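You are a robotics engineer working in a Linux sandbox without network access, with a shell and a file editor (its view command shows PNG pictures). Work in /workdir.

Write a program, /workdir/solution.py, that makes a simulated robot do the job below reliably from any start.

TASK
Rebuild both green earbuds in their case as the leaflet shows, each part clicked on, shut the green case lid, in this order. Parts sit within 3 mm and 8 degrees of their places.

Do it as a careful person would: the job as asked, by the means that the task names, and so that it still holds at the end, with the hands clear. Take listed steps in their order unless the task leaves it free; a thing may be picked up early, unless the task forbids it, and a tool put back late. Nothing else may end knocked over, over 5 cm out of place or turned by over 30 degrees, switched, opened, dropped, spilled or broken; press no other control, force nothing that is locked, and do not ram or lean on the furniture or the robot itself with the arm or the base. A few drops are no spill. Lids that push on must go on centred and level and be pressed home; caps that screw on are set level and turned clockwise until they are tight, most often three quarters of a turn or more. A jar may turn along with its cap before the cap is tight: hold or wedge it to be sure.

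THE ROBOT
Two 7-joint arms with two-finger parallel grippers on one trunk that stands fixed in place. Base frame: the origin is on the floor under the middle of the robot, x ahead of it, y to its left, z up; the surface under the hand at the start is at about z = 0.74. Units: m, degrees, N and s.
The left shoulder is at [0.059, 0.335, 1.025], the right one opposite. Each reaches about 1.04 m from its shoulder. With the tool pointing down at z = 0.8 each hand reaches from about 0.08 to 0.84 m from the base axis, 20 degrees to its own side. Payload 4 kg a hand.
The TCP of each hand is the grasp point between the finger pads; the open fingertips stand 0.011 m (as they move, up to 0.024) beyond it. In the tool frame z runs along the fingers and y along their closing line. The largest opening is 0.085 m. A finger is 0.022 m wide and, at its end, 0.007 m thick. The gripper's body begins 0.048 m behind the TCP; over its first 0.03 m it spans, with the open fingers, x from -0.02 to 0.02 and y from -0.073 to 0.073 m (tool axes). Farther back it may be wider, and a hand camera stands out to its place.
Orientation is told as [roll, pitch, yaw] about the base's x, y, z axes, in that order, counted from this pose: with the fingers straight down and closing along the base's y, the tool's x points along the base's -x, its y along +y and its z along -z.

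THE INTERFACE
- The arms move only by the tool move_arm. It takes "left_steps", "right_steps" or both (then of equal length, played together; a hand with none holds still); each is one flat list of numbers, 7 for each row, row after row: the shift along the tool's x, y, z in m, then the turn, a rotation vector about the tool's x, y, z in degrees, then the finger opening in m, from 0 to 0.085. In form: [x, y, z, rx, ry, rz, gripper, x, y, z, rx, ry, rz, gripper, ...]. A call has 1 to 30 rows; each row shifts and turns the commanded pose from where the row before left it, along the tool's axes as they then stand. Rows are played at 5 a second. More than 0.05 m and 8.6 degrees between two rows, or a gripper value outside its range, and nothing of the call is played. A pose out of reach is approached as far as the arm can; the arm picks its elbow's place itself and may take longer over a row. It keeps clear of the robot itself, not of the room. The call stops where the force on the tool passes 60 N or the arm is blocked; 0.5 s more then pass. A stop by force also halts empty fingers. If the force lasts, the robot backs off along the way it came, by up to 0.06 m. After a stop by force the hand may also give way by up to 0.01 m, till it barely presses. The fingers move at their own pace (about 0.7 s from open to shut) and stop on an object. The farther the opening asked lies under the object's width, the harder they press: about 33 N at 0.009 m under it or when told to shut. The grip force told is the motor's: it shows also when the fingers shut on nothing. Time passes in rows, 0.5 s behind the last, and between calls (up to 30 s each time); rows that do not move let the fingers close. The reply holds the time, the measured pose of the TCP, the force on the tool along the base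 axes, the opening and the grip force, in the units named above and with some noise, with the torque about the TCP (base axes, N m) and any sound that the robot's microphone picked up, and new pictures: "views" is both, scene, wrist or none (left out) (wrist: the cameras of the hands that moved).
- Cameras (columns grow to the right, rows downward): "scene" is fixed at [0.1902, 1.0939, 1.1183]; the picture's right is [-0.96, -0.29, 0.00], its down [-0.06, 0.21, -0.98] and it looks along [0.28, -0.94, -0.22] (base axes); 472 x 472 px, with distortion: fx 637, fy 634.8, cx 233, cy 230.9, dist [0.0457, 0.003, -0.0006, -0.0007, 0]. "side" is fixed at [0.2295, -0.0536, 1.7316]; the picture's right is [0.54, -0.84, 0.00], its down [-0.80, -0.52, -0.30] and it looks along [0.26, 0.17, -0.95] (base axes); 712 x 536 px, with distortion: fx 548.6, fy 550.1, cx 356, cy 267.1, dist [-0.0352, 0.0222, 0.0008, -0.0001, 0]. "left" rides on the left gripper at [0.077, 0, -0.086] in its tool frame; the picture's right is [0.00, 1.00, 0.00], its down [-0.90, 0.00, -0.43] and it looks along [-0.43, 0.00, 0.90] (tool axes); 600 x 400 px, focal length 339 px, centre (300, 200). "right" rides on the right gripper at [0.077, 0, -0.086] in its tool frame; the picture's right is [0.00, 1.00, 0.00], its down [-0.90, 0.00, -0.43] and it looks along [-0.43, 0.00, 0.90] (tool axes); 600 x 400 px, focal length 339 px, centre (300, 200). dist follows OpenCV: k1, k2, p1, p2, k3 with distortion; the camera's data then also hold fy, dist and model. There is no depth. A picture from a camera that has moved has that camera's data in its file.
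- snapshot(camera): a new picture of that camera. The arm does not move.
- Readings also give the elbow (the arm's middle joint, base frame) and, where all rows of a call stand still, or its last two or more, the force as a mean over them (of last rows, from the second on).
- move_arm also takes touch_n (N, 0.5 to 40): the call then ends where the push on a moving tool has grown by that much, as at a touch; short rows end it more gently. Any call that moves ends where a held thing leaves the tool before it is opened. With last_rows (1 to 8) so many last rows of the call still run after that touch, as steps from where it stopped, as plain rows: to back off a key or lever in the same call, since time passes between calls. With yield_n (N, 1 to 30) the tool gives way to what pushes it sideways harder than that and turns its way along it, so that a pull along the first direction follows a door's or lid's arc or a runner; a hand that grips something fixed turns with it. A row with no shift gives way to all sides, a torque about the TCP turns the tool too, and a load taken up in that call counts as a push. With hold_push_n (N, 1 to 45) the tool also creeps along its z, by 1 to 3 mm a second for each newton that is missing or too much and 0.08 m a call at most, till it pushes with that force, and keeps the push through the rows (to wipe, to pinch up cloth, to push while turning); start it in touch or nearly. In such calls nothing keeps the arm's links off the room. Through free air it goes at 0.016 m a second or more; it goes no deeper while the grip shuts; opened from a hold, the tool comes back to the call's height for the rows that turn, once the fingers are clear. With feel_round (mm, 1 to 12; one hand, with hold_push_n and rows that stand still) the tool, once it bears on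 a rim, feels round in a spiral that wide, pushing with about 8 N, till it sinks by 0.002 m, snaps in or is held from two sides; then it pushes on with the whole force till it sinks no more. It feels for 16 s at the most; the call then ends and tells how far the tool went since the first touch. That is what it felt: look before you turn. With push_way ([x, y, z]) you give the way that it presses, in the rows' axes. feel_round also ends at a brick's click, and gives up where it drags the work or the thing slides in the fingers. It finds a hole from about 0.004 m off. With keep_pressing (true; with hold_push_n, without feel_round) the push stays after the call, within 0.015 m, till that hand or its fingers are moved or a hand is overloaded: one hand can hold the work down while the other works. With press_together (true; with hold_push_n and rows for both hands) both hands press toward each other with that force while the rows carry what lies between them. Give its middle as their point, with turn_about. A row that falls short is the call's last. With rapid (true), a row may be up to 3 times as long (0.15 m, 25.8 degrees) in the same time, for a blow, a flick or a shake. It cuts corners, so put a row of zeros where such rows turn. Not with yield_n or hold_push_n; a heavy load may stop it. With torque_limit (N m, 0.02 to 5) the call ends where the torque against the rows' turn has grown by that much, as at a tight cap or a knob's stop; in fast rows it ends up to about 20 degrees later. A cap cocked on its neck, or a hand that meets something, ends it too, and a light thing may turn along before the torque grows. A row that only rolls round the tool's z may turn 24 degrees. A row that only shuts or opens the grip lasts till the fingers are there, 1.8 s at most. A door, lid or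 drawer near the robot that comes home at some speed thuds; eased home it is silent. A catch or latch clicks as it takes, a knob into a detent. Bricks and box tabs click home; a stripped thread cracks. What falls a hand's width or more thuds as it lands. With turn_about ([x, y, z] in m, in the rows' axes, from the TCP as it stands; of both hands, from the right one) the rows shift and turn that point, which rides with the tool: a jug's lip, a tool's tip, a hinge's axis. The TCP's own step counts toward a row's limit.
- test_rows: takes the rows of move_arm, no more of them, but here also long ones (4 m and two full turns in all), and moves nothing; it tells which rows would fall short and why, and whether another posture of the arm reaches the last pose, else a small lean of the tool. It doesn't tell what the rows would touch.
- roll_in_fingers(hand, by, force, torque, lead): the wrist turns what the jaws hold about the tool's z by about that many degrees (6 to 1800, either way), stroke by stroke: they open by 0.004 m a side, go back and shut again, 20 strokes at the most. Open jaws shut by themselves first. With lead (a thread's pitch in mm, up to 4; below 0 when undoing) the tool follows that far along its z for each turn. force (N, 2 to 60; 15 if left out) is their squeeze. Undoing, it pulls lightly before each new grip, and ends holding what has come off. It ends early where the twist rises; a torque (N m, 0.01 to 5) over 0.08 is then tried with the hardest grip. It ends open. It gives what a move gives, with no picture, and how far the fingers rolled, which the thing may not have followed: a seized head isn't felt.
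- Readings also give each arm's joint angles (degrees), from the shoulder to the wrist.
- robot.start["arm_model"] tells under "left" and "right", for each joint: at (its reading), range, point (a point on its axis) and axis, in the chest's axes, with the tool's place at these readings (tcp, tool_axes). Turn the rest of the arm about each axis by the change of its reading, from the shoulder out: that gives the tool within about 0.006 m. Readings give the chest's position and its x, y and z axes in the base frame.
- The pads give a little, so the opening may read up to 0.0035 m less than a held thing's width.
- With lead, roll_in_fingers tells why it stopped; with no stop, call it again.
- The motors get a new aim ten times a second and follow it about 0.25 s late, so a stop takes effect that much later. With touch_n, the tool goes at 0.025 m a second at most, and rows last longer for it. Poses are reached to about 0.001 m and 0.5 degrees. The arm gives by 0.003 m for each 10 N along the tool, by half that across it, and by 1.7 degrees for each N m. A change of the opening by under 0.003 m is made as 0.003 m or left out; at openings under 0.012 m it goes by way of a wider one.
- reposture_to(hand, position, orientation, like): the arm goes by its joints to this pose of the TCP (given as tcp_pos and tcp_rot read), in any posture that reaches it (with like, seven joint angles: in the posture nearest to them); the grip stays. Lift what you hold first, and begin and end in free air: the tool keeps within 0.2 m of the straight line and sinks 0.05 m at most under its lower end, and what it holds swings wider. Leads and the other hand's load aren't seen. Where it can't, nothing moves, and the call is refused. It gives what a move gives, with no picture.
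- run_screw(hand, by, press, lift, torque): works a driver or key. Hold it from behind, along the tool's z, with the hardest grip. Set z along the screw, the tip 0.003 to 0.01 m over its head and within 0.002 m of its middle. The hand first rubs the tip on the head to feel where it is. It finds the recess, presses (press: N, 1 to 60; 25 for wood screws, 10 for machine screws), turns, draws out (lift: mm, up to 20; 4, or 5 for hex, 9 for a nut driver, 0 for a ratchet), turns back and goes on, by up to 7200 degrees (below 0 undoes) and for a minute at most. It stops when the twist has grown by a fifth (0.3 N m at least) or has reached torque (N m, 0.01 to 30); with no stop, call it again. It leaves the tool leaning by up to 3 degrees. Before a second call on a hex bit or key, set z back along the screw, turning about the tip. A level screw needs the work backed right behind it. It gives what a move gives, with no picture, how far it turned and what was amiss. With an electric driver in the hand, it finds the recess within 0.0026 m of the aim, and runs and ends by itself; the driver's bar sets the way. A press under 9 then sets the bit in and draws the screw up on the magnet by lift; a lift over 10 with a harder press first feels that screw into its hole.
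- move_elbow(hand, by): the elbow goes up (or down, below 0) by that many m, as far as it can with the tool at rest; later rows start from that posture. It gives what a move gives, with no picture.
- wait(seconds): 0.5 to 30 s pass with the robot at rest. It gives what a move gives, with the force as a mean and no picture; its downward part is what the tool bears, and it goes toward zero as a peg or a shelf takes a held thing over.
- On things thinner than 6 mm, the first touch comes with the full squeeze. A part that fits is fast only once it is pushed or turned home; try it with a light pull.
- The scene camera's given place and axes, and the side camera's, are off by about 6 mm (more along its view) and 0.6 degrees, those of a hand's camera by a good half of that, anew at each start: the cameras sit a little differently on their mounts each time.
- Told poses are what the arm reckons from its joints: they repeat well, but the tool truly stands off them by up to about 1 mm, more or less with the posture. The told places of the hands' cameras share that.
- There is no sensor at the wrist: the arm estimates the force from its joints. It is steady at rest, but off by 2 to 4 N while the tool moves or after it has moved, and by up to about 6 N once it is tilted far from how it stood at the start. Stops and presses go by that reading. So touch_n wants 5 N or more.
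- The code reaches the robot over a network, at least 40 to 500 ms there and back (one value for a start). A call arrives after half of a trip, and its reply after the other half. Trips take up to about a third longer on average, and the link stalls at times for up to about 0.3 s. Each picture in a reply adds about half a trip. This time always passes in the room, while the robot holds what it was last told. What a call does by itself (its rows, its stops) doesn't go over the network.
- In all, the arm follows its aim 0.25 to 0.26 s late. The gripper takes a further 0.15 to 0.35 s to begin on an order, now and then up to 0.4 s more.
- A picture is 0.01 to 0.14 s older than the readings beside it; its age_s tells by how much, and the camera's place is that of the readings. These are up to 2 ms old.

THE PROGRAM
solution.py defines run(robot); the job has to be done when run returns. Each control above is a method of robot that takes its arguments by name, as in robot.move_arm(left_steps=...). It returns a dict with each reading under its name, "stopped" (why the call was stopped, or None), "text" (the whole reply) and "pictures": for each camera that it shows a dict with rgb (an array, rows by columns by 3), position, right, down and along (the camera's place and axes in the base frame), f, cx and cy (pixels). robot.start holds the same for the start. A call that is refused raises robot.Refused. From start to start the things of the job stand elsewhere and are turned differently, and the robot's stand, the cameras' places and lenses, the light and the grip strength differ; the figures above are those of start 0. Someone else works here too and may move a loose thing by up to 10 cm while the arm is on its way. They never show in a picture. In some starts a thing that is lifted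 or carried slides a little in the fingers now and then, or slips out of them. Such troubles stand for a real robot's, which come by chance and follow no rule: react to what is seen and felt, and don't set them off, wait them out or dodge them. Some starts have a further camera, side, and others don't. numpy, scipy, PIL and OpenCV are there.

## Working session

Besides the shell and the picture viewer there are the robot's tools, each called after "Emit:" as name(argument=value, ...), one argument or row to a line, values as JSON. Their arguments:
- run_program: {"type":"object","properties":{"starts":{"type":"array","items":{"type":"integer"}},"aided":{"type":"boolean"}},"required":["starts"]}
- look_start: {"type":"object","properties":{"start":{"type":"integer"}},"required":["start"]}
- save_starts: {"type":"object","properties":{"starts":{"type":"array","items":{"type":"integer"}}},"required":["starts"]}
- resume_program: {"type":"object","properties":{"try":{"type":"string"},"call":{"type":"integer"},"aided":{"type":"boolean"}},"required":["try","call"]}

Start 0 reads:
time: 0.0
left_tcp_pos: [0.5079, 0.1932, 0.9948]
left_tcp_rot: [0.0, -0.1, 0.0]
left_wrist_force: [0.0, 0.0, 0.0]
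left_moment: [0.0, 0.0, 0.0]
left_opening: 0.0851
left_grip_force: 0.0
left_joint angles: [-9.7, 30.2, -42.7, 84.3, 20.8, 73.5, 145.0]
left_elbow: [0.2631, 0.3719, 1.391]
right_tcp_pos: [0.5069, -0.1952, 1.0185]
right_tcp_rot: [0.0, 0.0, 0.0]
right_wrist_force: [0.0, 0.0, 0.0]
right_moment: [0.0, 0.0, 0.0]
right_opening: 0.0851
right_grip_force: 0.1
right_joint angles: [-12.0, 30.1, -47.0, 81.4, 22.0, 78.0, 144.3]
right_elbow: [0.2609, -0.38, 1.391]
chest position: [0.0, -0.0002, 1.025]
chest axes: [[1.0, 0.0, 0.0], [0.0, 1.0, 0.0], [0.0, 0.0, 1.0]]
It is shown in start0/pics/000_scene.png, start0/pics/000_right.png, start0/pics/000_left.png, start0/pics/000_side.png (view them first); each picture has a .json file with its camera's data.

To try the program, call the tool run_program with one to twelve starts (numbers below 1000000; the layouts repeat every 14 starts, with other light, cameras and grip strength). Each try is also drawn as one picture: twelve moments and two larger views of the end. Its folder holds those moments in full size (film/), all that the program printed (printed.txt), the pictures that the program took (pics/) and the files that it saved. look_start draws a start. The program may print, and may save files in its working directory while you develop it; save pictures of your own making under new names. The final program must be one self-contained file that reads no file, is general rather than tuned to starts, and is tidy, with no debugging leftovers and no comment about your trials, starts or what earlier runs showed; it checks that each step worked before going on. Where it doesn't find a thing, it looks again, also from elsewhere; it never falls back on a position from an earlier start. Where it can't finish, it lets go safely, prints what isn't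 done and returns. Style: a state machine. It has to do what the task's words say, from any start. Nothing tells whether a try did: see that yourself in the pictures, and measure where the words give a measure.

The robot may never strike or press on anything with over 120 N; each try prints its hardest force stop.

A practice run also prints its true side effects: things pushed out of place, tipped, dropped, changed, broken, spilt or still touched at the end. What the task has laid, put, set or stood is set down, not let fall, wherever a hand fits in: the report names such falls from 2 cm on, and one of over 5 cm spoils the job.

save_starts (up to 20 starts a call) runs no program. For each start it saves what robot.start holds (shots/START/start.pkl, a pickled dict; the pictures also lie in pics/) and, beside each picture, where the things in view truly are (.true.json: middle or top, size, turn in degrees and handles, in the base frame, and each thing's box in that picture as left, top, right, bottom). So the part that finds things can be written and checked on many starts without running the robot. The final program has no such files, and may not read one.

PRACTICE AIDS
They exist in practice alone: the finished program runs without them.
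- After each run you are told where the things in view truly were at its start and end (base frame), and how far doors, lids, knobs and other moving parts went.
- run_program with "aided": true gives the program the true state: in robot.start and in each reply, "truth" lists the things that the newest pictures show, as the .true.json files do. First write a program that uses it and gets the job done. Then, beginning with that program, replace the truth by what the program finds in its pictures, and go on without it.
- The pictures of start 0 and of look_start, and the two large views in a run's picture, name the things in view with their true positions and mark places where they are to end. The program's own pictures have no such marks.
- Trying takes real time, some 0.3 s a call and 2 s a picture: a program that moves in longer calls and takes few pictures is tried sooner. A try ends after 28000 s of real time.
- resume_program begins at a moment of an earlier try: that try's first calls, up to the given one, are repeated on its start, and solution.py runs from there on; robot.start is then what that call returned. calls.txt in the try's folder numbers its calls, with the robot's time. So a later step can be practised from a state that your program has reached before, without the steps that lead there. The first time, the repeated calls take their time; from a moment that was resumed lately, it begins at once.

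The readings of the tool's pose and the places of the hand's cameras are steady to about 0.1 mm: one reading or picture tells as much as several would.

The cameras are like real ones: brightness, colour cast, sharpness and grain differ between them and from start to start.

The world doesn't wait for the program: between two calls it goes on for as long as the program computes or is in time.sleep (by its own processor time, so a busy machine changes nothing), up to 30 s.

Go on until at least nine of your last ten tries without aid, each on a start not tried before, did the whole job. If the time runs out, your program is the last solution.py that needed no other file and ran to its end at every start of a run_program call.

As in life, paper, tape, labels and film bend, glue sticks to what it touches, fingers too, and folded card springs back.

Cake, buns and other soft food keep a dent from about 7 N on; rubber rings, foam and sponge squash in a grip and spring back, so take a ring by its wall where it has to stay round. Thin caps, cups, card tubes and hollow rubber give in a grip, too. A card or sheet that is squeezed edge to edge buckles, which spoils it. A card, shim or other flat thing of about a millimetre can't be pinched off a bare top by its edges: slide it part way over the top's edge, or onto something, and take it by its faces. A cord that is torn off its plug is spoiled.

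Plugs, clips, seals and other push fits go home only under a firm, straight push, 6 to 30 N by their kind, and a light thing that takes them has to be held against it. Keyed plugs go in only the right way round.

```bash
cd /workdir; ls -laR . | head -60; for f in start0/pics/*.json; do echo $f; cat $f; echo; done; nproc; free -g; python3 -c "import cv2, scipy, numpy; print(cv2.__version__, scipy.__version__, numpy.__version__)"; pip list 2>/dev/null
```

```text
.:
total 16
drwxr-xr-x  4 agent agent 4096 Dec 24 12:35 .
drwxr-xr-x 22 root  root  4096 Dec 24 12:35 ..
drwxr-xr-x  2 agent agent 4096 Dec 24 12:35 pics
drwxr-xr-x  3 agent agent 4096 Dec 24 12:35 start0

./pics:
total 8
drwxr-xr-x 2 agent agent 4096 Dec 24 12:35 .
drwxr-xr-x 4 agent agent 4096 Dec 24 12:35 ..

./start0:
total 12
drwxr-xr-x 3 agent agent 4096 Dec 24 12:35 .
drwxr-xr-x 4 agent agent 4096 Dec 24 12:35 ..
drwxr-xr-x 2 agent agent 4096 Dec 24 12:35 pics

./start0/pics:
total 1592
drwxr-xr-x 2 agent agent   4096 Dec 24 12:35 .
drwxr-xr-x 3 agent agent   4096 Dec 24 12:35 ..
-rw-r--r-- 1 agent agent    194 Jan  1  1970 000_left.json
-rw-r--r-- 1 agent agent 309022 Jan  1  1970 000_left.png
-rw-r--r-- 1 agent agent    194 Jan  1  1970 000_right.json
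-rw-r--r-- 1 agent agent 416744 Jan  1  1970 000_right.png
-rw-r--r-- 1 agent agent    275 Jan  1  1970 000_scene.json
-rw-r--r-- 1 agent agent 316001 Jan  1  1970 000_scene.png
-rw-r--r-- 1 agent agent    277 Jan  1  1970 000_side.json
-rw-r--r-- 1 agent agent 555531 Jan  1  1970 000_side.png
start0/pics/000_left.json
{"position": [0.4307, 0.1933, 1.0811], "right": [0.0005, 1.0, -0.0005], "down": [0.903, -0.0002, 0.4297], "along": [0.4297, -0.0006, -0.903], "f": 339.2, "cx": 300.0, "cy": 200.0, "age_s": 0.05}
start0/pics/000_right.json
{"position": [0.4306, -0.1946, 1.1052], "right": [-0.0006, 1.0, 0.0001], "down": [0.9038, 0.0006, 0.428], "along": [0.428, 0.0004, -0.9038], "f": 339.2, "cx": 300.0, "cy": 200.0, "age_s": 0.042}
start0/pics/000_scene.json
{"position": [0.1902, 1.0939, 1.1183], "right": [-0.9582, -0.286, 0.0], "down": [-0.0624, 0.2089, -0.9759], "along": [0.2791, -0.9352, -0.218], "f": 637.0, "cx": 233.0, "cy": 230.9, "fy": 634.8, "dist": [0.0457, 0.003, -0.0006, -0.0007, 0], "model": "radial", "age_s": 0.066}
start0/pics/000_side.json
{"position": [0.2295, -0.0536, 1.7316], "right": [0.5437, -0.8393, 0.0], "down": [-0.7994, -0.5179, -0.3046], "along": [0.2556, 0.1656, -0.9525], "f": 548.6, "cx": 356.0, "cy": 267.1, "fy": 550.1, "dist": [-0.0352, 0.0222, 0.0008, -0.0001, 0], "model": "radial", "age_s": 0.09}
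2
               total        used        free      shared  buff/cache   available
Mem:               3           0           3           0           0           3
Swap:              0           0           0
4.12.0 1.16.1 2.3.5
```

View /workdir/start0/pics/000_scene.png

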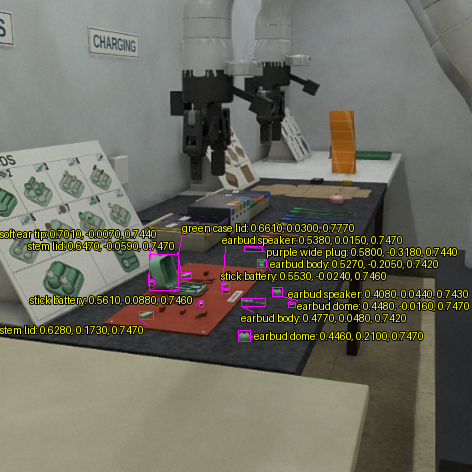

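View /workdir/start0/pics/000_right.png

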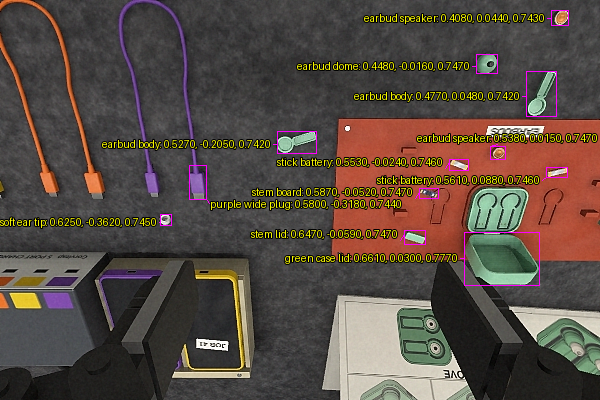

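View /workdir/start0/pics/000_left.png

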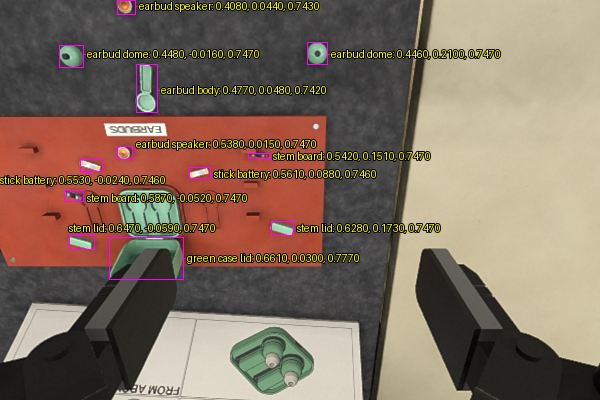

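View /workdir/start0/pics/000_side.png

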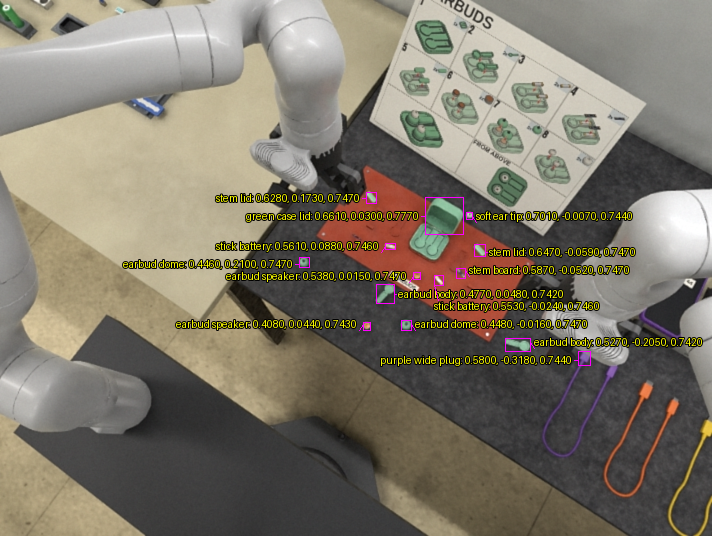

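Emit:
save_starts(
  starts=[0,1,2,3,4,5,6,7,8,9,10,11,12,13],
)

```text
shots/0: start.pkl, pics/000_scene.true.json, pics/000_right.true.json, pics/000_left.true.json, pics/000_side.true.json
shots/1: start.pkl, pics/000_scene.true.json, pics/000_right.true.json, pics/000_left.true.json, pics/000_side.true.json
shots/2: start.pkl, pics/000_scene.true.json, pics/000_right.true.json, pics/000_left.true.json, pics/000_side.true.json
shots/3: start.pkl, pics/000_scene.true.json, pics/000_right.true.json, pics/000_left.true.json, pics/000_side.true.json
shots/4: start.pkl, pics/000_scene.true.json, pics/000_right.true.json, pics/000_left.true.json, pics/000_side.true.json
shots/5: start.pkl, pics/000_scene.true.json, pics/000_right.true.json, pics/000_left.true.json, pics/000_side.true.json
shots/6: start.pkl, pics/000_scene.true.json, pics/000_right.true.json, pics/000_left.true.json, pics/000_side.true.json
shots/7: start.pkl, pics/000_scene.true.json, pics/000_right.true.json, pics/000_left.true.json, pics/000_side.true.json
shots/8: start.pkl, pics/000_scene.true.json, pics/000_right.true.json, pics/000_left.true.json, pics/000_side.true.json
shots/9: start.pkl, pics/000_scene.true.json, pics/000_right.true.json, pics/000_left.true.json, pics/000_side.true.json
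shots/10: start.pkl, pics/000_scene.true.json, pics/000_right.true.json, pics/000_left.true.json, pics/000_side.true.json
shots/11: start.pkl, pics/000_scene.true.json, pics/000_right.true.json, pics/000_left.true.json, pics/000_side.true.json
shots/12: start.pkl, pics/000_scene.true.json, pics/000_right.true.json, pics/000_left.true.json, pics/000_side.true.json
shots/13: start.pkl, pics/000_scene.true.json, pics/000_right.true.json, pics/000_left.true.json, pics/000_side.true.json
```

```bash
cd /workdir; ls shots/0 shots/0/pics; cat shots/0/pics/000_left.true.json; echo; cat shots/0/pics/000_side.true.json; python3 -c "
import pickle
d=pickle.load(open('shots/0/start.pkl','rb'))
for k,v in d.items():
    if k!='pictures': print(k, v)
for k,v in d['pictures'].items(): print(k, {a:(b if a!='rgb' else b.shape) for a,b in v.items()})
"
```

```text
shots/0:
pics
start.pkl

shots/0/pics:
000_left.json
000_left.png
000_left.true.json
000_right.json
000_right.png
000_right.true.json
000_scene.json
000_scene.png
000_scene.true.json
000_side.json
000_side.png
000_side.true.json
{"time_s": 0.0, "things": [{"name": "earbud body", "centre": [0.527, -0.205, 0.742], "size": [0.044, 0.018, 0.005], "yaw": -73.0, "tilt": 0, "foot_top_z": [0.74, 0.745]}, {"name": "earbud body", "centre": [0.477, 0.048, 0.742], "size": [0.044, 0.018, 0.005], "yaw": -10.0, "tilt": 0, "foot_top_z": [0.74, 0.745], "box": [136, 64, 157, 112]}, {"name": "stick battery", "centre": [0.561, 0.088, 0.746], "size": [0.021, 0.006, 0.004], "yaw": -75.0, "tilt": 0, "foot_top_z": [0.744, 0.748], "box": [189, 167, 210, 178]}, {"name": "stem board", "centre": [0.542, 0.151, 0.747], "size": [0.021, 0.006, 0.002], "yaw": -94.0, "tilt": 54, "foot_top_z": [0.744, 0.75], "box": [248, 153, 269, 158]}, {"name": "stem lid", "centre":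 [0.628, 0.173, 0.747], "size": [0.025, 0.01, 0.006], "yaw": -110.0, "tilt": 0, "foot_top_z": [0.744, 0.749], "box": [271, 221, 293, 235]}, {"name": "earbud speaker", "centre": [0.408, 0.044, 0.743], "size": [0.012, 0.012, 0.006], "yaw": 81.0, "tilt": 0, "foot_top_z": [0.74, 0.746], "box": [117, 0, 135, 14]}, {"name": "earbud dome", "centre": [0.446, 0.21, 0.747], "size": [0.018, 0.018, 0.013], "yaw": 99.0, "tilt": 0, "foot_top_z": [0.74, 0.753], "box": [307, 42, 327, 64]}, {"name": "soft ear tip", "centre": [0.625, -0.362, 0.745], "size": [0.012, 0.012, 0.008], "yaw": -28.0, "tilt": 123, "foot_top_z": [0.737, 0.753]}, {"name": "stick battery", "centre": [0.553, -0.024, 0.746], "size": [0.021, 0.006, 0.004], "yaw": -110.0, "tilt": 0, "foot_top_z": [0.744, 0.748], "box": [80, 159, 102, 171]}, {"name": "stem board", "centre": [0.587, -0.052, 0.747], "size": [0.021, 0.006, 0.002], "yaw": -106.0, "tilt": 9, "foot_top_z": [0.744, 0.749], "box": [64, 190, 83, 201]}, {"name": "stem lid", "centre": [0.647, -0.059, 0.747], "size": [0.025, 0.01, 0.006], "yaw": -109.0, "tilt": 0, "foot_top_z": [0.744, 0.749], "box": [69, 235, 94, 249]}, {"name": "earbud speaker", "centre": [0.538, 0.015, 0.747], "size": [0.012, 0.012, 0.006], "yaw": -101.0, "tilt": 0, "foot_top_z": [0.744, 0.75], "box": [117, 146, 132, 159]}, {"name": "earbud dome", "centre": [0.448, -0.016, 0.747], "size": [0.018, 0.018, 0.013], "yaw": -56.0, "tilt": 0, "foot_top_z": [0.74, 0.753], "box": [59, 45, 83, 67]}, {"name": "soft ear tip", "centre": [0.701, -0.007, 0.744], "size": [0.012, 0.012, 0.008], "yaw": 163.0, "tilt": 0, "foot_top_z": [0.74, 0.748]}, {"name": "green case lid", "centre": [0.661, 0.03, 0.777], "handles": [[0.665, 0.03, 0.806]], "moves": "turns", "axis": [0.0, 1.0, 0.0], "pivot": [0.638, 0.03, 0.753],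 "now": 106.0, "shut_open": [0.0, 106.0], "box": [109, 237, 183, 279]}, {"name": "purple wide plug", "centre": [0.58, -0.318, 0.744], "size": [0.016, 0.008, 0.033], "yaw": -90.0, "tilt": 90, "foot_top_z": [0.74, 0.748]}]}
{"time_s": 0.0, "things": [{"name": "earbud body", "centre": [0.527, -0.205, 0.742], "size": [0.044, 0.018, 0.005], "yaw": -73.0, "tilt": 0, "foot_top_z": [0.74, 0.745], "box": [505, 338, 530, 351]}, {"name": "earbud body", "centre": [0.477, 0.048, 0.742], "size": [0.044, 0.018, 0.005], "yaw": -10.0, "tilt": 0, "foot_top_z": [0.74, 0.745], "box": [376, 284, 394, 303]}, {"name": "stick battery", "centre": [0.561, 0.088, 0.746], "size": [0.021, 0.006, 0.004], "yaw": -75.0, "tilt": 0, "foot_top_z": [0.744, 0.748], "box": [385, 243, 395, 249]}, {"name": "stem board", "centre": [0.542, 0.151, 0.747], "size": [0.021, 0.006, 0.002], "yaw": -94.0, "tilt": 54, "foot_top_z": [0.744, 0.75]}, {"name": "stem lid", "centre": [0.628, 0.173, 0.747], "size": [0.025, 0.01, 0.006], "yaw": -110.0, "tilt": 0, "foot_top_z": [0.744, 0.749], "box": [366, 192, 376, 203]}, {"name": "earbud speaker", "centre": [0.408, 0.044, 0.743], "size": [0.012, 0.012, 0.006], "yaw": 81.0, "tilt": 0, "foot_top_z": [0.74, 0.746], "box": [363, 322, 370, 330]}, {"name": "earbud dome", "centre": [0.446, 0.21, 0.747], "size": [0.018, 0.018, 0.013], "yaw": 99.0, "tilt": 0, "foot_top_z": [0.74, 0.753], "box": [299, 257, 309, 267]}, {"name": "soft ear tip", "centre": [0.625, -0.362, 0.745], "size": [0.012, 0.012, 0.008], "yaw": -28.0, "tilt": 123, "foot_top_z": [0.737, 0.753]}, {"name": "stick battery", "centre": [0.553, -0.024, 0.746], "size": [0.021, 0.006, 0.004], "yaw": -110.0, "tilt": 0, "foot_top_z": [0.744, 0.748], "box": [434, 275, 443, 285]}, {"name": "stem board", "centre": [0.587, -0.052, 0.747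], "size": [0.021, 0.006, 0.002], "yaw": -106.0, "tilt": 9, "foot_top_z": [0.744, 0.749], "box": [456, 268, 465, 278]}, {"name": "stem lid", "centre": [0.647, -0.059, 0.747], "size": [0.025, 0.01, 0.006], "yaw": -109.0, "tilt": 0, "foot_top_z": [0.744, 0.749], "box": [474, 244, 485, 256]}, {"name": "earbud speaker", "centre": [0.538, 0.015, 0.747], "size": [0.012, 0.012, 0.006], "yaw": -101.0, "tilt": 0, "foot_top_z": [0.744, 0.75], "box": [413, 272, 420, 279]}, {"name": "earbud dome", "centre": [0.448, -0.016, 0.747], "size": [0.018, 0.018, 0.013], "yaw": -56.0, "tilt": 0, "foot_top_z": [0.74, 0.753], "box": [401, 320, 411, 330]}, {"name": "soft ear tip", "centre": [0.701, -0.007, 0.744], "size": [0.012, 0.012, 0.008], "yaw": 163.0, "tilt": 0, "foot_top_z": [0.74, 0.748], "box": [466, 212, 472, 219]}, {"name": "green case lid", "centre": [0.661, 0.03, 0.777], "handles": [[0.665, 0.03, 0.806]], "moves": "turns", "axis": [0.0, 1.0, 0.0], "pivot": [0.638, 0.03, 0.753], "now": 106.0, "shut_open": [0.0, 106.0], "box": [425, 197, 463, 234]}, {"name": "purple wide plug", "centre": [0.58, -0.318, 0.744], "size": [0.016, 0.008, 0.033], "yaw": -90.0, "tilt": 90, "foot_top_z": [0.74, 0.748], "box": [578, 351, 590, 365]}]}stopped None
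text time: 0.0
left_tcp_pos: [0.5079, 0.1932, 0.9948]
left_tcp_rot: [0.0, -0.1, 0.0]
left_wrist_force: [0.0, 0.0, 0.0]
left_moment: [0.0, 0.0, 0.0]
left_opening: 0.0851
left_grip_force: 0.0
left_joint angles: [-9.7, 30.2, -42.7, 84.3, 20.8, 73.5, 145.0]
left_elbow: [0.2631, 0.3719, 1.391]
right_tcp_pos: [0.5069, -0.1952, 1.0185]
right_tcp_rot: [0.0, 0.0, 0.0]
right_wrist_force: [0.0, 0.0, 0.0]
right_moment: [0.0, 0.0, 0.0]
right_opening: 0.0851
right_grip_force: 0.1
right_joint angles: [-12.0, 30.1, -47.0, 81.4, 22.0, 78.0, 144.3]
right_elbow: [0.2609, -0.38, 1.391]
chest position: [0.0, -0.0002, 1.025]
chest axes: [[1.0, 0.0, 0.0], [0.0, 1.0, 0.0], [0.0, 0.0, 1.0]]
time 0.0
left_tcp_pos [0.5079, 0.1932, 0.9948]
left_tcp_rot [0.0, -0.1, 0.0]
left_wrist_force [0.0, 0.0, 0.0]
left_moment [0.0, 0.0, 0.0]
left_opening 0.0851
left_grip_force 0.0
left_joint angles [-9.7, 30.2, -42.7, 84.3, 20.8, 73.5, 145.0]
left_elbow [0.2631, 0.3719, 1.391]
right_tcp_pos [0.5069, -0.1952, 1.0185]
right_tcp_rot [0.0, 0.0, 0.0]
right_wrist_force [0.0, 0.0, 0.0]
right_moment [0.0, 0.0, 0.0]
right_opening 0.0851
right_grip_force 0.1
right_joint angles [-12.0, 30.1, -47.0, 81.4, 22.0, 78.0, 144.3]
right_elbow [0.2609, -0.38, 1.391]
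chest position [0.0, -0.0002, 1.025]
chest axes [[1.0, 0.0, 0.0], [0.0, 1.0, 0.0], [0.0, 0.0, 1.0]]
arm_model {'left': {'at': [-9.7, 30.15, -42.71, 84.33, 20.83, 73.54, 145.02], 'range': [[-175.0, 175.0], [-126.0, 126.0], [-175.0, 175.0], [2.0, 145.0], [-175.0, 175.0], [-117.0, 117.0], [-175.0, 175.0]], 'point': [[0.06, 0.33, -0.1284], [0.0591, 0.3353, 0.0], [0.1622, 0.3594, 0.1819], [0.2634, 0.372, 0.366], [0.4243, 0.252, 0.3094], [0.5075, 0.1935, 0.2796], [0.5077, 0.1933, 0.1121]], 'axis': [[0.0, 0.0, -1.0], [-0.1685, 0.9857, 0.0], [0.4951, 0.0846, 0.8647], [0.4543, 0.8231, -0.3407], [0.7859, -0.5504, -0.2818], [0.5738, 0.819, 0.0005], [0.0016, -0.0005, -1.0]], 'slides': [False, False, False, False, False, False, False], 'tcp': [0.5079, 0.1932, -0.0299], 'tool_axes': [[-1.0, 0.0006, -0.0016], [0.0006, 1.0, -0.0005], [0.0016, -0.0005, -1.0]]}, 'right': {'at': [-11.98, 30.05, -46.98, 81.43, 21.97, 77.96, 144.34], 'range': [[-175.0, 175.0], [-126.0, 126.0], [-175.0, 175.0], [2.0, 145.0], [-175.0, 175.0], [-117.0, 117.0], [-175.0, 175.0]], 'point': [[0.06, -0.33, -0.1284], [0.0589, -0.3353, 0.0], [0.1606, -0.3634, 0.1821], [0.2606, -0.3801, 0.3665], [0.4231, -0.2561, 0.3254], [0.5072, -0.1956, 0.3032], [0.507, -0.1954, 0.1358]], 'axis': [[0.0, 0.0, 1.0], [0.2076, 0.9782, 0.0], [-0.4899, 0.104, -0.8656], [-0.4775, 0.7987, 0.3661], [-0.7943, -0.5705, 0.2088], [-0.5833, 0.8122, 0.0003], [0.0003, -0.0001, 1.0]], 'slides': [False, False, False, False, False, False, False], 'tcp': [0.507, -0.1954, -0.0063], 'tool_axes': [[-1.0, -0.0003, 0.0003], [-0.0003, 1.0, 0.0001], [-0.0003, 0.0001, -1.0]]}}
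scene {'position': array([0.1902, 1.0939, 1.1183]), 'right': array([-0.9582, -0.286 ,  0.    ]), 'down': array([-0.0624,  0.2089, -0.9759]), 'along': array([ 0.2791, -0.9352, -0.218 ]), 'f': 637.0, 'cx': 233.0, 'cy': 230.9, 'fy': 634.8, 'dist': array([ 0.0457,  0.003 , -0.0006, -0.0007,  0.    ]), 'model': 'radial', 'age_s': 0.066, 'rgb': (472, 472, 3)}
right {'position': array([ 0.4306, -0.1946,  1.1052]), 'right': array([-6.e-04,  1.e+00,  1.e-04]), 'down': array([9.038e-01, 6.000e-04, 4.280e-01]), 'along': array([ 4.280e-01,  4.000e-04, -9.038e-01]), 'f': 339.2, 'cx': 300.0, 'cy': 200.0, 'age_s': 0.042, 'rgb': (400, 600, 3)}
left {'position': array([0.4307, 0.1933, 1.0811]), 'right': array([ 5.e-04,  1.e+00, -5.e-04]), 'down': array([ 9.030e-01, -2.000e-04,  4.297e-01]), 'along': array([ 4.297e-01, -6.000e-04, -9.030e-01]), 'f': 339.2, 'cx': 300.0, 'cy': 200.0, 'age_s': 0.05, 'rgb': (400, 600, 3)}
side {'position': array([ 0.2295, -0.0536,  1.7316]), 'right': array([ 0.5437, -0.8393,  0.    ]), 'down': array([-0.7994, -0.5179, -0.3046]), 'along': array([ 0.2556,  0.1656, -0.9525]), 'f': 548.6, 'cx': 356.0, 'cy': 267.1, 'fy': 550.1, 'dist': array([-0.0352,  0.0222,  0.0008, -0.0001,  0.    ]), 'model': 'radial', 'age_s': 0.09, 'rgb': (536, 712, 3)}
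```

```bash
cd /workdir; mkdir -p v; python3 -c "
import cv2, numpy as np,os
for cam in ['left','right']:
  ims=[cv2.imread(f'shots/{i}/pics/000_{cam}.png') for i in range(14)]
  ims.append(np.zeros_like(ims[0]))
  rows=[np.hstack(ims[r*3:r*3+3]) for r in range(5)]
  cv2.imwrite(f'v/all_{cam}.png',np.vstack(rows))
im=cv2.imread('shots/0/pics/000_side.png')
cv2.imwrite('v/leaf.png',cv2.resize(im[0:260,350:670],None,fx=4,fy=4,interpolation=cv2.INTER_CUBIC))
"
python3 - <<'E'
import json
for i in range(14):
    t=json.load(open(f'/workdir/shots/{i}/pics/000_side.true.json'))['things']
    print('---',i)
    for x in sorted(t,key=lambda x:x['name']):
        if 'size' in x: print('  ',x['name'],x['centre'],x['yaw'],x['tilt'],x['foot_top_z'])
        else: print('  ',x['name'],x['centre'],x.get('pivot'),x.get('axis'),x.get('now'))
E
```

```text
--- 0
   earbud body [0.527, -0.205, 0.742] -73.0 0 [0.74, 0.745]
   earbud body [0.477, 0.048, 0.742] -10.0 0 [0.74, 0.745]
   earbud dome [0.446, 0.21, 0.747] 99.0 0 [0.74, 0.753]
   earbud dome [0.448, -0.016, 0.747] -56.0 0 [0.74, 0.753]
   earbud speaker [0.408, 0.044, 0.743] 81.0 0 [0.74, 0.746]
   earbud speaker [0.538, 0.015, 0.747] -101.0 0 [0.744, 0.75]
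   green case lid [0.661, 0.03, 0.777] [0.638, 0.03, 0.753] [0.0, 1.0, 0.0] 106.0
   purple wide plug [0.58, -0.318, 0.744] -90.0 90 [0.74, 0.748]
   soft ear tip [0.625, -0.362, 0.745] -28.0 123 [0.737, 0.753]
   soft ear tip [0.701, -0.007, 0.744] 163.0 0 [0.74, 0.748]
   stem board [0.542, 0.151, 0.747] -94.0 54 [0.744, 0.75]
   stem board [0.587, -0.052, 0.747] -106.0 9 [0.744, 0.749]
   stem lid [0.628, 0.173, 0.747] -110.0 0 [0.744, 0.749]
   stem lid [0.647, -0.059, 0.747] -109.0 0 [0.744, 0.749]
   stick battery [0.561, 0.088, 0.746] -75.0 0 [0.744, 0.748]
   stick battery [0.553, -0.024, 0.746] -110.0 0 [0.744, 0.748]
--- 1
   earbud body [0.389, -0.254, 0.742] -175.0 0 [0.74, 0.745]
   earbud body [0.583, -0.386, 0.742] 37.0 0 [0.74, 0.745]
   earbud dome [0.669, 0.111, 0.747] 68.0 0 [0.74, 0.753]
   earbud dome [0.639, -0.01, 0.749] 52.0 18 [0.739, 0.759]
   earbud speaker [0.342, -0.193, 0.743] -131.0 0 [0.74, 0.746]
   earbud speaker [0.491, -0.17, 0.747] 84.0 0 [0.744, 0.75]
   green case lid [0.611, -0.12, 0.777] [0.588, -0.12, 0.753] [0.0, 1.0, 0.0] 106.0
   purple wide plug [0.531, -0.468, 0.744] -90.0 90 [0.74, 0.748]
   soft ear tip [0.384, 0.0, 0.744] -31.0 0 [0.74, 0.748]
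   soft ear tip [0.41, -0.195, 0.744] -171.0 0 [0.74, 0.748]
   stem board [0.57, -0.017, 0.745] -85.0 0 [0.744, 0.746]
   stem board [0.566, -0.191, 0.748] -68.0 14 [0.744, 0.751]
   stem lid [0.485, -0.102, 0.747] -94.0 0 [0.744, 0.749]
   stem lid [0.575, -0.262, 0.747] -79.0 0 [0.744, 0.749]
   stick battery [0.587, 0.039, 0.746] -63.0 0 [0.744, 0.748]
   stick battery [0.498, -0.226, 0.746] -98.0 0 [0.744, 0.748]
--- 2
   earbud body [0.639, 0.098, 0.745] -34.0 10 [0.739, 0.752]
   earbud body [0.65, 0.257, 0.742] 164.0 0 [0.74, 0.745]
   earbud dome [0.594, -0.082, 0.751] 101.0 0 [0.744, 0.757]
   earbud dome [0.417, -0.143, 0.747] 17.0 0 [0.74, 0.753]
   earbud speaker [0.412, 0.099, 0.743] 166.0 0 [0.74, 0.746]
   earbud speaker [0.591, -0.232, 0.743] -107.0 0 [0.74, 0.746]
   green case lid [0.611, 0.03, 0.777] [0.588, 0.03, 0.753] [0.0, 1.0, 0.0] 106.0
   green earbud case [0.558, 0.03, 0.748] -90.0 0 [0.744, 0.753]
   soft ear tip [0.397, 0.156, 0.744] -42.0 0 [0.74, 0.748]
   soft ear tip [0.495, 0.114, 0.748] -8.0 0 [0.744, 0.752]
   stem board [0.516, 0.186, 0.745] -78.0 0 [0.744, 0.746]
   stem board [0.531, -0.029, 0.746] -108.0 32 [0.744, 0.749]
   stem lid [0.599, 0.182, 0.747] -104.0 0 [0.744, 0.749]
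   stem lid [0.546, -0.127, 0.747] -85.0 0 [0.744, 0.749]
   stick battery [0.531, 0.089, 0.746] -69.0 0 [0.744, 0.748]
   stick battery [0.477, -0.054, 0.746] -82.0 0 [0.744, 0.748]
--- 3
   earbud body [0.701, 0.049, 0.746] -66.0 0 [0.744, 0.749]
   earbud body [0.51, -0.093, 0.742] 155.0 0 [0.74, 0.745]
   earbud dome [0.76, -0.085, 0.747] 15.0 0 [0.74, 0.753]
   earbud dome [0.583, 0.011, 0.751] 138.0 0 [0.744, 0.757]
   earbud speaker [0.786, 0.067, 0.743] -172.0 0 [0.74, 0.746]
   earbud speaker [0.528, -0.025, 0.743] -53.0 0 [0.74, 0.746]
   green case lid [0.711, -0.07, 0.777] [0.688, -0.07, 0.753] [0.0, 1.0, 0.0] 106.0
   green earbud case [0.658, -0.07, 0.748] -90.0 0 [0.744, 0.753]
   soft ear tip [0.702, -0.136, 0.748] -27.0 0 [0.744, 0.752]
   soft ear tip [0.569, -0.034, 0.748] 40.0 0 [0.744, 0.752]
   stem board [0.634, 0.015, 0.746] -97.0 22 [0.744, 0.749]
   stem board [0.634, -0.183, 0.745] -70.0 0 [0.744, 0.746]
   stem lid [0.659, 0.007, 0.749] -98.0 9 [0.744, 0.754]
   stem lid [0.61, -0.143, 0.747] -120.0 0 [0.744, 0.749]
   stick battery [0.606, 0.082, 0.746] -73.0 0 [0.744, 0.748]
   stick battery [0.578, -0.094, 0.746] -104.0 0 [0.744, 0.748]
--- 4
   earbud body [0.661, -0.15, 0.742] 86.0 0 [0.74, 0.745]
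   earbud body [0.457, -0.092, 0.746] -18.0 0 [0.744, 0.749]
   earbud dome [0.495, 0.099, 0.751] 70.0 0 [0.744, 0.757]
   earbud dome [0.47, 0.015, 0.751] 121.0 0 [0.744, 0.757]
   earbud speaker [0.624, 0.139, 0.747] 4.0 0 [0.744, 0.75]
   earbud speaker [0.423, 0.051, 0.743] 140.0 0 [0.74, 0.746]
   green case lid [0.611, 0.08, 0.777] [0.588, 0.08, 0.753] [0.0, 1.0, 0.0] 106.0
   purple wide plug [0.531, -0.268, 0.744] -90.0 90 [0.74, 0.748]
   soft ear tip [0.455, 0.054, 0.748] -99.0 0 [0.744, 0.752]
   soft ear tip [0.419, 0.102, 0.744] -80.0 0 [0.74, 0.748]
   stem board [0.504, 0.141, 0.745] -70.0 0 [0.744, 0.746]
   stem board [0.519, -0.024, 0.747] -102.0 90 [0.744, 0.75]
   stem lid [0.568, 0.235, 0.747] -111.0 0 [0.744, 0.749]
   stem lid [0.581, -0.043, 0.747] -99.0 0 [0.744, 0.749]
   stick battery [0.594, 0.142, 0.746] -105.0 0 [0.744, 0.748]
   stick battery [0.539, 0.018, 0.748] -64.0 11 [0.744, 0.752]
--- 5
   earbud body [0.678, 0.214, 0.747] 15.0 0 [0.744, 0.749]
   earbud body [0.454, -0.117, 0.742] -35.0 0 [0.74, 0.745]
   earbud dome [0.499, 0.172, 0.75] -72.0 23 [0.739, 0.76]
   earbud dome [0.664, -0.206, 0.747] 69.0 0 [0.74, 0.753]
   earbud speaker [0.449, 0.108, 0.743] 87.0 0 [0.74, 0.746]
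   earbud speaker [0.612, 0.19, 0.747] 138.0 0 [0.744, 0.75]
   green case lid [0.661, 0.03, 0.777] [0.638, 0.03, 0.753] [0.0, 1.0, 0.0] 106.0
   purple wide plug [0.58, -0.318, 0.744] -90.0 90 [0.74, 0.748]
   soft ear tip [0.555, 0.089, 0.748] -170.0 0 [0.744, 0.752]
   soft ear tip [0.652, -0.107, 0.748] 32.0 0 [0.744, 0.752]
   stem board [0.615, 0.104, 0.747] -83.0 12 [0.744, 0.751]
   stem board [0.611, -0.039, 0.748] -118.0 0 [0.747, 0.749]
   stem lid [0.649, 0.149, 0.747] -100.0 0 [0.744, 0.749]
   stem lid [0.533, -0.031, 0.747] -79.0 0 [0.744, 0.749]
   stick battery [0.568, 0.184, 0.746] -70.0 0 [0.744, 0.748]
   stick battery [0.531, 0.02, 0.746] -113.0 0 [0.744, 0.748]
--- 6
   earbud body [0.548, 0.001, 0.746] -165.0 0 [0.744, 0.749]
   earbud body [0.464, 0.113, 0.742] -85.0 0 [0.74, 0.745]
   earbud dome [0.402, -0.025, 0.747] 165.0 0 [0.74, 0.753]
   earbud dome [0.458, -0.042, 0.747] 27.0 0 [0.74, 0.753]
   earbud speaker [0.699, -0.037, 0.743] -84.0 0 [0.74, 0.746]
   earbud speaker [0.697, -0.29, 0.743] -58.0 0 [0.74, 0.746]
   green case lid [0.661, -0.07, 0.777] [0.638, -0.07, 0.753] [0.0, 1.0, 0.0] 106.0
   green earbud case [0.608, -0.07, 0.748] -90.0 0 [0.744, 0.753]
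   soft ear tip [0.54, -0.058, 0.748] -157.0 0 [0.744, 0.752]
   soft ear tip [0.533, -0.122, 0.748] -130.0 0 [0.744, 0.752]
   stem board [0.619, 0.091, 0.745] -102.0 0 [0.744, 0.746]
   stem board [0.598, -0.132, 0.747] -83.0 10 [0.744, 0.75]
   stem lid [0.641, 0.044, 0.747] -96.0 0 [0.744, 0.749]
   stem lid [0.643, -0.193, 0.747] -104.0 0 [0.744, 0.749]
   stick battery [0.644, -0.009, 0.746] -113.0 0 [0.744, 0.748]
   stick battery [0.529, -0.187, 0.747] -87.0 90 [0.744, 0.75]
--- 7
   earbud body [0.406, 0.129, 0.742] -31.0 0 [0.74, 0.745]
   earbud body [0.528, 0.232, 0.747] -3.0 0 [0.744, 0.749]
   earbud dome [0.387, 0.231, 0.747] -104.0 0 [0.74, 0.753]
   earbud dome [0.568, -0.186, 0.747] 149.0 0 [0.74, 0.753]
   earbud speaker [0.483, 0.125, 0.747] -28.0 0 [0.744, 0.75]
   earbud speaker [0.504, 0.034, 0.747] 44.0 0 [0.744, 0.75]
   green case lid [0.611, 0.08, 0.777] [0.588, 0.08, 0.753] [0.0, 1.0, 0.0] 106.0
   purple lead [0.42, -0.294, 0.742] None None None
   soft ear tip [0.476, 0.074, 0.748] 67.0 0 [0.744, 0.752]
   soft ear tip [0.42, 0.033, 0.744] 147.0 0 [0.74, 0.748]
   stem board [0.531, 0.139, 0.746] -79.0 32 [0.744, 0.749]
   stem board [0.596, 0.007, 0.745] -114.0 0 [0.744, 0.746]
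   stem lid [0.604, 0.201, 0.747] -67.0 0 [0.744, 0.749]
   stem lid [0.577, -0.047, 0.747] -92.0 0 [0.744, 0.749]
   stick battery [0.59, 0.146, 0.746] -96.0 180 [0.744, 0.748]
   stick battery [0.603, -0.036, 0.746] -107.0 0 [0.744, 0.748]
--- 8
   earbud body [0.483, -0.179, 0.746] -30.0 0 [0.744, 0.749]
   earbud body [0.375, 0.013, 0.742] -54.0 0 [0.74, 0.745]
   earbud dome [0.652, -0.198, 0.747] -170.0 0 [0.74, 0.753]
   earbud dome [0.595, 0.034, 0.751] 25.0 0 [0.744, 0.757]
   earbud speaker [0.36, 0.101, 0.743] 106.0 0 [0.74, 0.746]
   earbud speaker [0.404, -0.344, 0.743] 94.0 0 [0.74, 0.746]
   green case lid [0.611, -0.12, 0.777] [0.588, -0.12, 0.753] [0.0, 1.0, 0.0] 106.0
   green earbud case [0.558, -0.12, 0.748] -90.0 0 [0.744, 0.753]
   soft ear tip [0.602, -0.028, 0.748] 118.0 0 [0.744, 0.752]
   soft ear tip [0.492, 0.005, 0.748] 27.0 0 [0.744, 0.752]
   stem board [0.519, -0.061, 0.745] -81.0 0 [0.744, 0.746]
   stem board [0.537, -0.196, 0.747] -80.0 14 [0.744, 0.751]
   stem lid [0.554, -0.038, 0.748] -69.0 7 [0.744, 0.753]
   stem lid [0.587, -0.273, 0.747] -81.0 0 [0.744, 0.749]
   stick battery [0.491, -0.081, 0.746] -69.0 0 [0.744, 0.748]
   stick battery [0.602, -0.226, 0.746] -57.0 0 [0.744, 0.748]
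--- 9
   earbud body [0.388, -0.018, 0.742] -6.0 0 [0.74, 0.745]
   earbud body [0.617, 0.182, 0.746] -27.0 0 [0.744, 0.749]
   earbud dome [0.456, 0.118, 0.751] 41.0 0 [0.744, 0.757]
   earbud dome [0.556, -0.149, 0.747] -108.0 0 [0.74, 0.753]
   earbud speaker [0.586, 0.137, 0.747] -1.0 0 [0.744, 0.75]
   earbud speaker [0.403, 0.145, 0.743] -54.0 0 [0.74, 0.746]
   green case lid [0.611, 0.08, 0.777] [0.588, 0.08, 0.753] [0.0, 1.0, 0.0] 106.0
   green earbud case [0.558, 0.08, 0.748] -90.0 0 [0.744, 0.753]
   soft ear tip [0.585, 0.309, 0.744] -72.0 0 [0.74, 0.748]
   soft ear tip [0.603, -0.059, 0.748] -163.0 0 [0.744, 0.752]
   stem board [0.479, 0.072, 0.745] -113.0 0 [0.744, 0.746]
   stem board [0.55, 0.007, 0.747] -103.0 15 [0.744, 0.751]
   stem lid [0.491, 0.132, 0.747] -90.0 0 [0.744, 0.749]
   stem lid [0.496, 0.011, 0.747] -88.0 0 [0.744, 0.749]
   stick battery [0.534, 0.149, 0.749] -105.0 0 [0.747, 0.751]
   stick battery [0.48, -0.038, 0.747] -89.0 90 [0.744, 0.75]
--- 10
   earbud body [0.525, 0.134, 0.745] 107.0 7 [0.74, 0.75]
   earbud body [0.458, -0.024, 0.742] 177.0 0 [0.74, 0.745]
   earbud dome [0.587, 0.086, 0.751] -66.0 0 [0.744, 0.757]
   earbud dome [0.538, -0.165, 0.751] -137.0 0 [0.744, 0.757]
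   earbud speaker [0.475, -0.132, 0.743] -125.0 0 [0.74, 0.746]
   earbud speaker [0.562, -0.276, 0.743] 132.0 0 [0.74, 0.746]
   green case lid [0.661, -0.07, 0.777] [0.638, -0.07, 0.753] [0.0, 1.0, 0.0] 106.0
   green earbud case [0.608, -0.07, 0.748] -90.0 0 [0.744, 0.753]
   soft ear tip [0.62, 0.151, 0.744] 133.0 0 [0.74, 0.748]
   soft ear tip [0.413, -0.159, 0.744] -97.0 0 [0.74, 0.748]
   stem board [0.549, 0.06, 0.745] -101.0 0 [0.744, 0.746]
   stem board [0.586, -0.15, 0.747] -107.0 9 [0.744, 0.749]
   stem lid [0.603, 0.036, 0.747] -73.0 0 [0.744, 0.749]
   stem lid [0.607, -0.218, 0.747] -85.0 0 [0.744, 0.749]
   stick battery [0.54, -0.014, 0.746] -94.0 0 [0.744, 0.748]
   stick battery [0.641, -0.177, 0.746] -95.0 0 [0.744, 0.748]
--- 11
   earbud body [0.445, 0.135, 0.745] -36.0 9 [0.739, 0.751]
   earbud body [0.666, -0.088, 0.742] -85.0 0 [0.74, 0.745]
   earbud dome [0.448, -0.149, 0.749] 17.0 20 [0.739, 0.759]
   earbud dome [0.378, -0.172, 0.747] -53.0 0 [0.74, 0.753]
   earbud speaker [0.483, -0.097, 0.747] -98.0 0 [0.744, 0.75]
   earbud speaker [0.666, -0.197, 0.743] 35.0 0 [0.74, 0.746]
   green case lid [0.611, -0.02, 0.777] [0.588, -0.02, 0.753] [0.0, 1.0, 0.0] 106.0
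   purple wide plug [0.531, -0.368, 0.744] -90.0 90 [0.74, 0.748]
   soft ear tip [0.463, 0.22, 0.744] 115.0 0 [0.74, 0.748]
   soft ear tip [0.485, 0.072, 0.748] -163.0 0 [0.744, 0.752]
   stem board [0.522, 0.059, 0.745] -94.0 0 [0.744, 0.746]
   stem board [0.528, -0.148, 0.749] -81.0 21 [0.744, 0.753]
   stem lid [0.57, 0.044, 0.749] -95.0 0 [0.747, 0.752]
   stem lid [0.572, -0.124, 0.747] -69.0 0 [0.744, 0.749]
   stick battery [0.597, 0.094, 0.746] -54.0 0 [0.744, 0.748]
   stick battery [0.521, -0.082, 0.746] -91.0 0 [0.744, 0.748]
--- 12
   earbud body [0.621, -0.124, 0.746] -54.0 0 [0.744, 0.749]
   earbud body [0.653, 0.215, 0.742] -178.0 0 [0.74, 0.745]
   earbud dome [0.504, -0.09, 0.751] -19.0 0 [0.744, 0.757]
   earbud dome [0.622, 0.133, 0.751] -169.0 0 [0.744, 0.757]
   earbud speaker [0.657, 0.083, 0.743] 101.0 0 [0.74, 0.746]
   earbud speaker [0.374, -0.024, 0.743] 80.0 0 [0.74, 0.746]
   green case lid [0.611, -0.02, 0.777] [0.588, -0.02, 0.753] [0.0, 1.0, 0.0] 106.0
   green earbud case [0.558, -0.02, 0.748] -90.0 0 [0.744, 0.753]
   soft ear tip [0.484, -0.151, 0.748] 130.0 0 [0.744, 0.752]
   soft ear tip [0.656, -0.252, 0.744] -7.0 0 [0.74, 0.748]
   stem board [0.485, 0.006, 0.745] -115.0 0 [0.744, 0.746]
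   stem board [0.576, -0.102, 0.746] -89.0 8 [0.744, 0.749]
   stem lid [0.577, 0.107, 0.747] -65.0 0 [0.744, 0.75]
   stem lid [0.585, -0.179, 0.747] -90.0 0 [0.744, 0.749]
   stick battery [0.522, 0.042, 0.746] -65.0 0 [0.744, 0.748]
   stick battery [0.549, -0.092, 0.748] -117.0 17 [0.744, 0.753]
--- 13
   earbud body [0.676, -0.035, 0.746] 134.0 0 [0.744, 0.749]
   earbud body [0.439, -0.122, 0.742] 116.0 0 [0.74, 0.745]
   earbud dome [0.666, 0.153, 0.747] 172.0 0 [0.74, 0.753]
   earbud dome [0.537, 0.018, 0.751] -5.0 0 [0.744, 0.757]
   earbud speaker [0.567, 0.084, 0.747] 113.0 0 [0.744, 0.75]
   earbud speaker [0.746, -0.115, 0.743] 102.0 0 [0.74, 0.746]
   green case lid [0.661, -0.07, 0.777] [0.638, -0.07, 0.753] [0.0, 1.0, 0.0] 106.0
   green earbud case [0.608, -0.07, 0.748] -90.0 0 [0.744, 0.753]
   soft ear tip [0.504, 0.151, 0.744] 115.0 0 [0.74, 0.748]
   soft ear tip [0.556, -0.115, 0.748] -102.0 0 [0.744, 0.752]
   stem board [0.611, -0.007, 0.748] -93.0 0 [0.747, 0.749]
   stem board [0.566, -0.176, 0.749] -67.0 34 [0.744, 0.754]
   stem lid [0.624, 0.054, 0.747] -120.0 0 [0.744, 0.75]
   stem lid [0.619, -0.208, 0.747] -58.0 0 [0.744, 0.749]
   stick battery [0.536, -0.033, 0.746] -75.0 0 [0.744, 0.748]
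   stick battery [0.539, -0.233, 0.746] -89.0 0 [0.744, 0.748]
```

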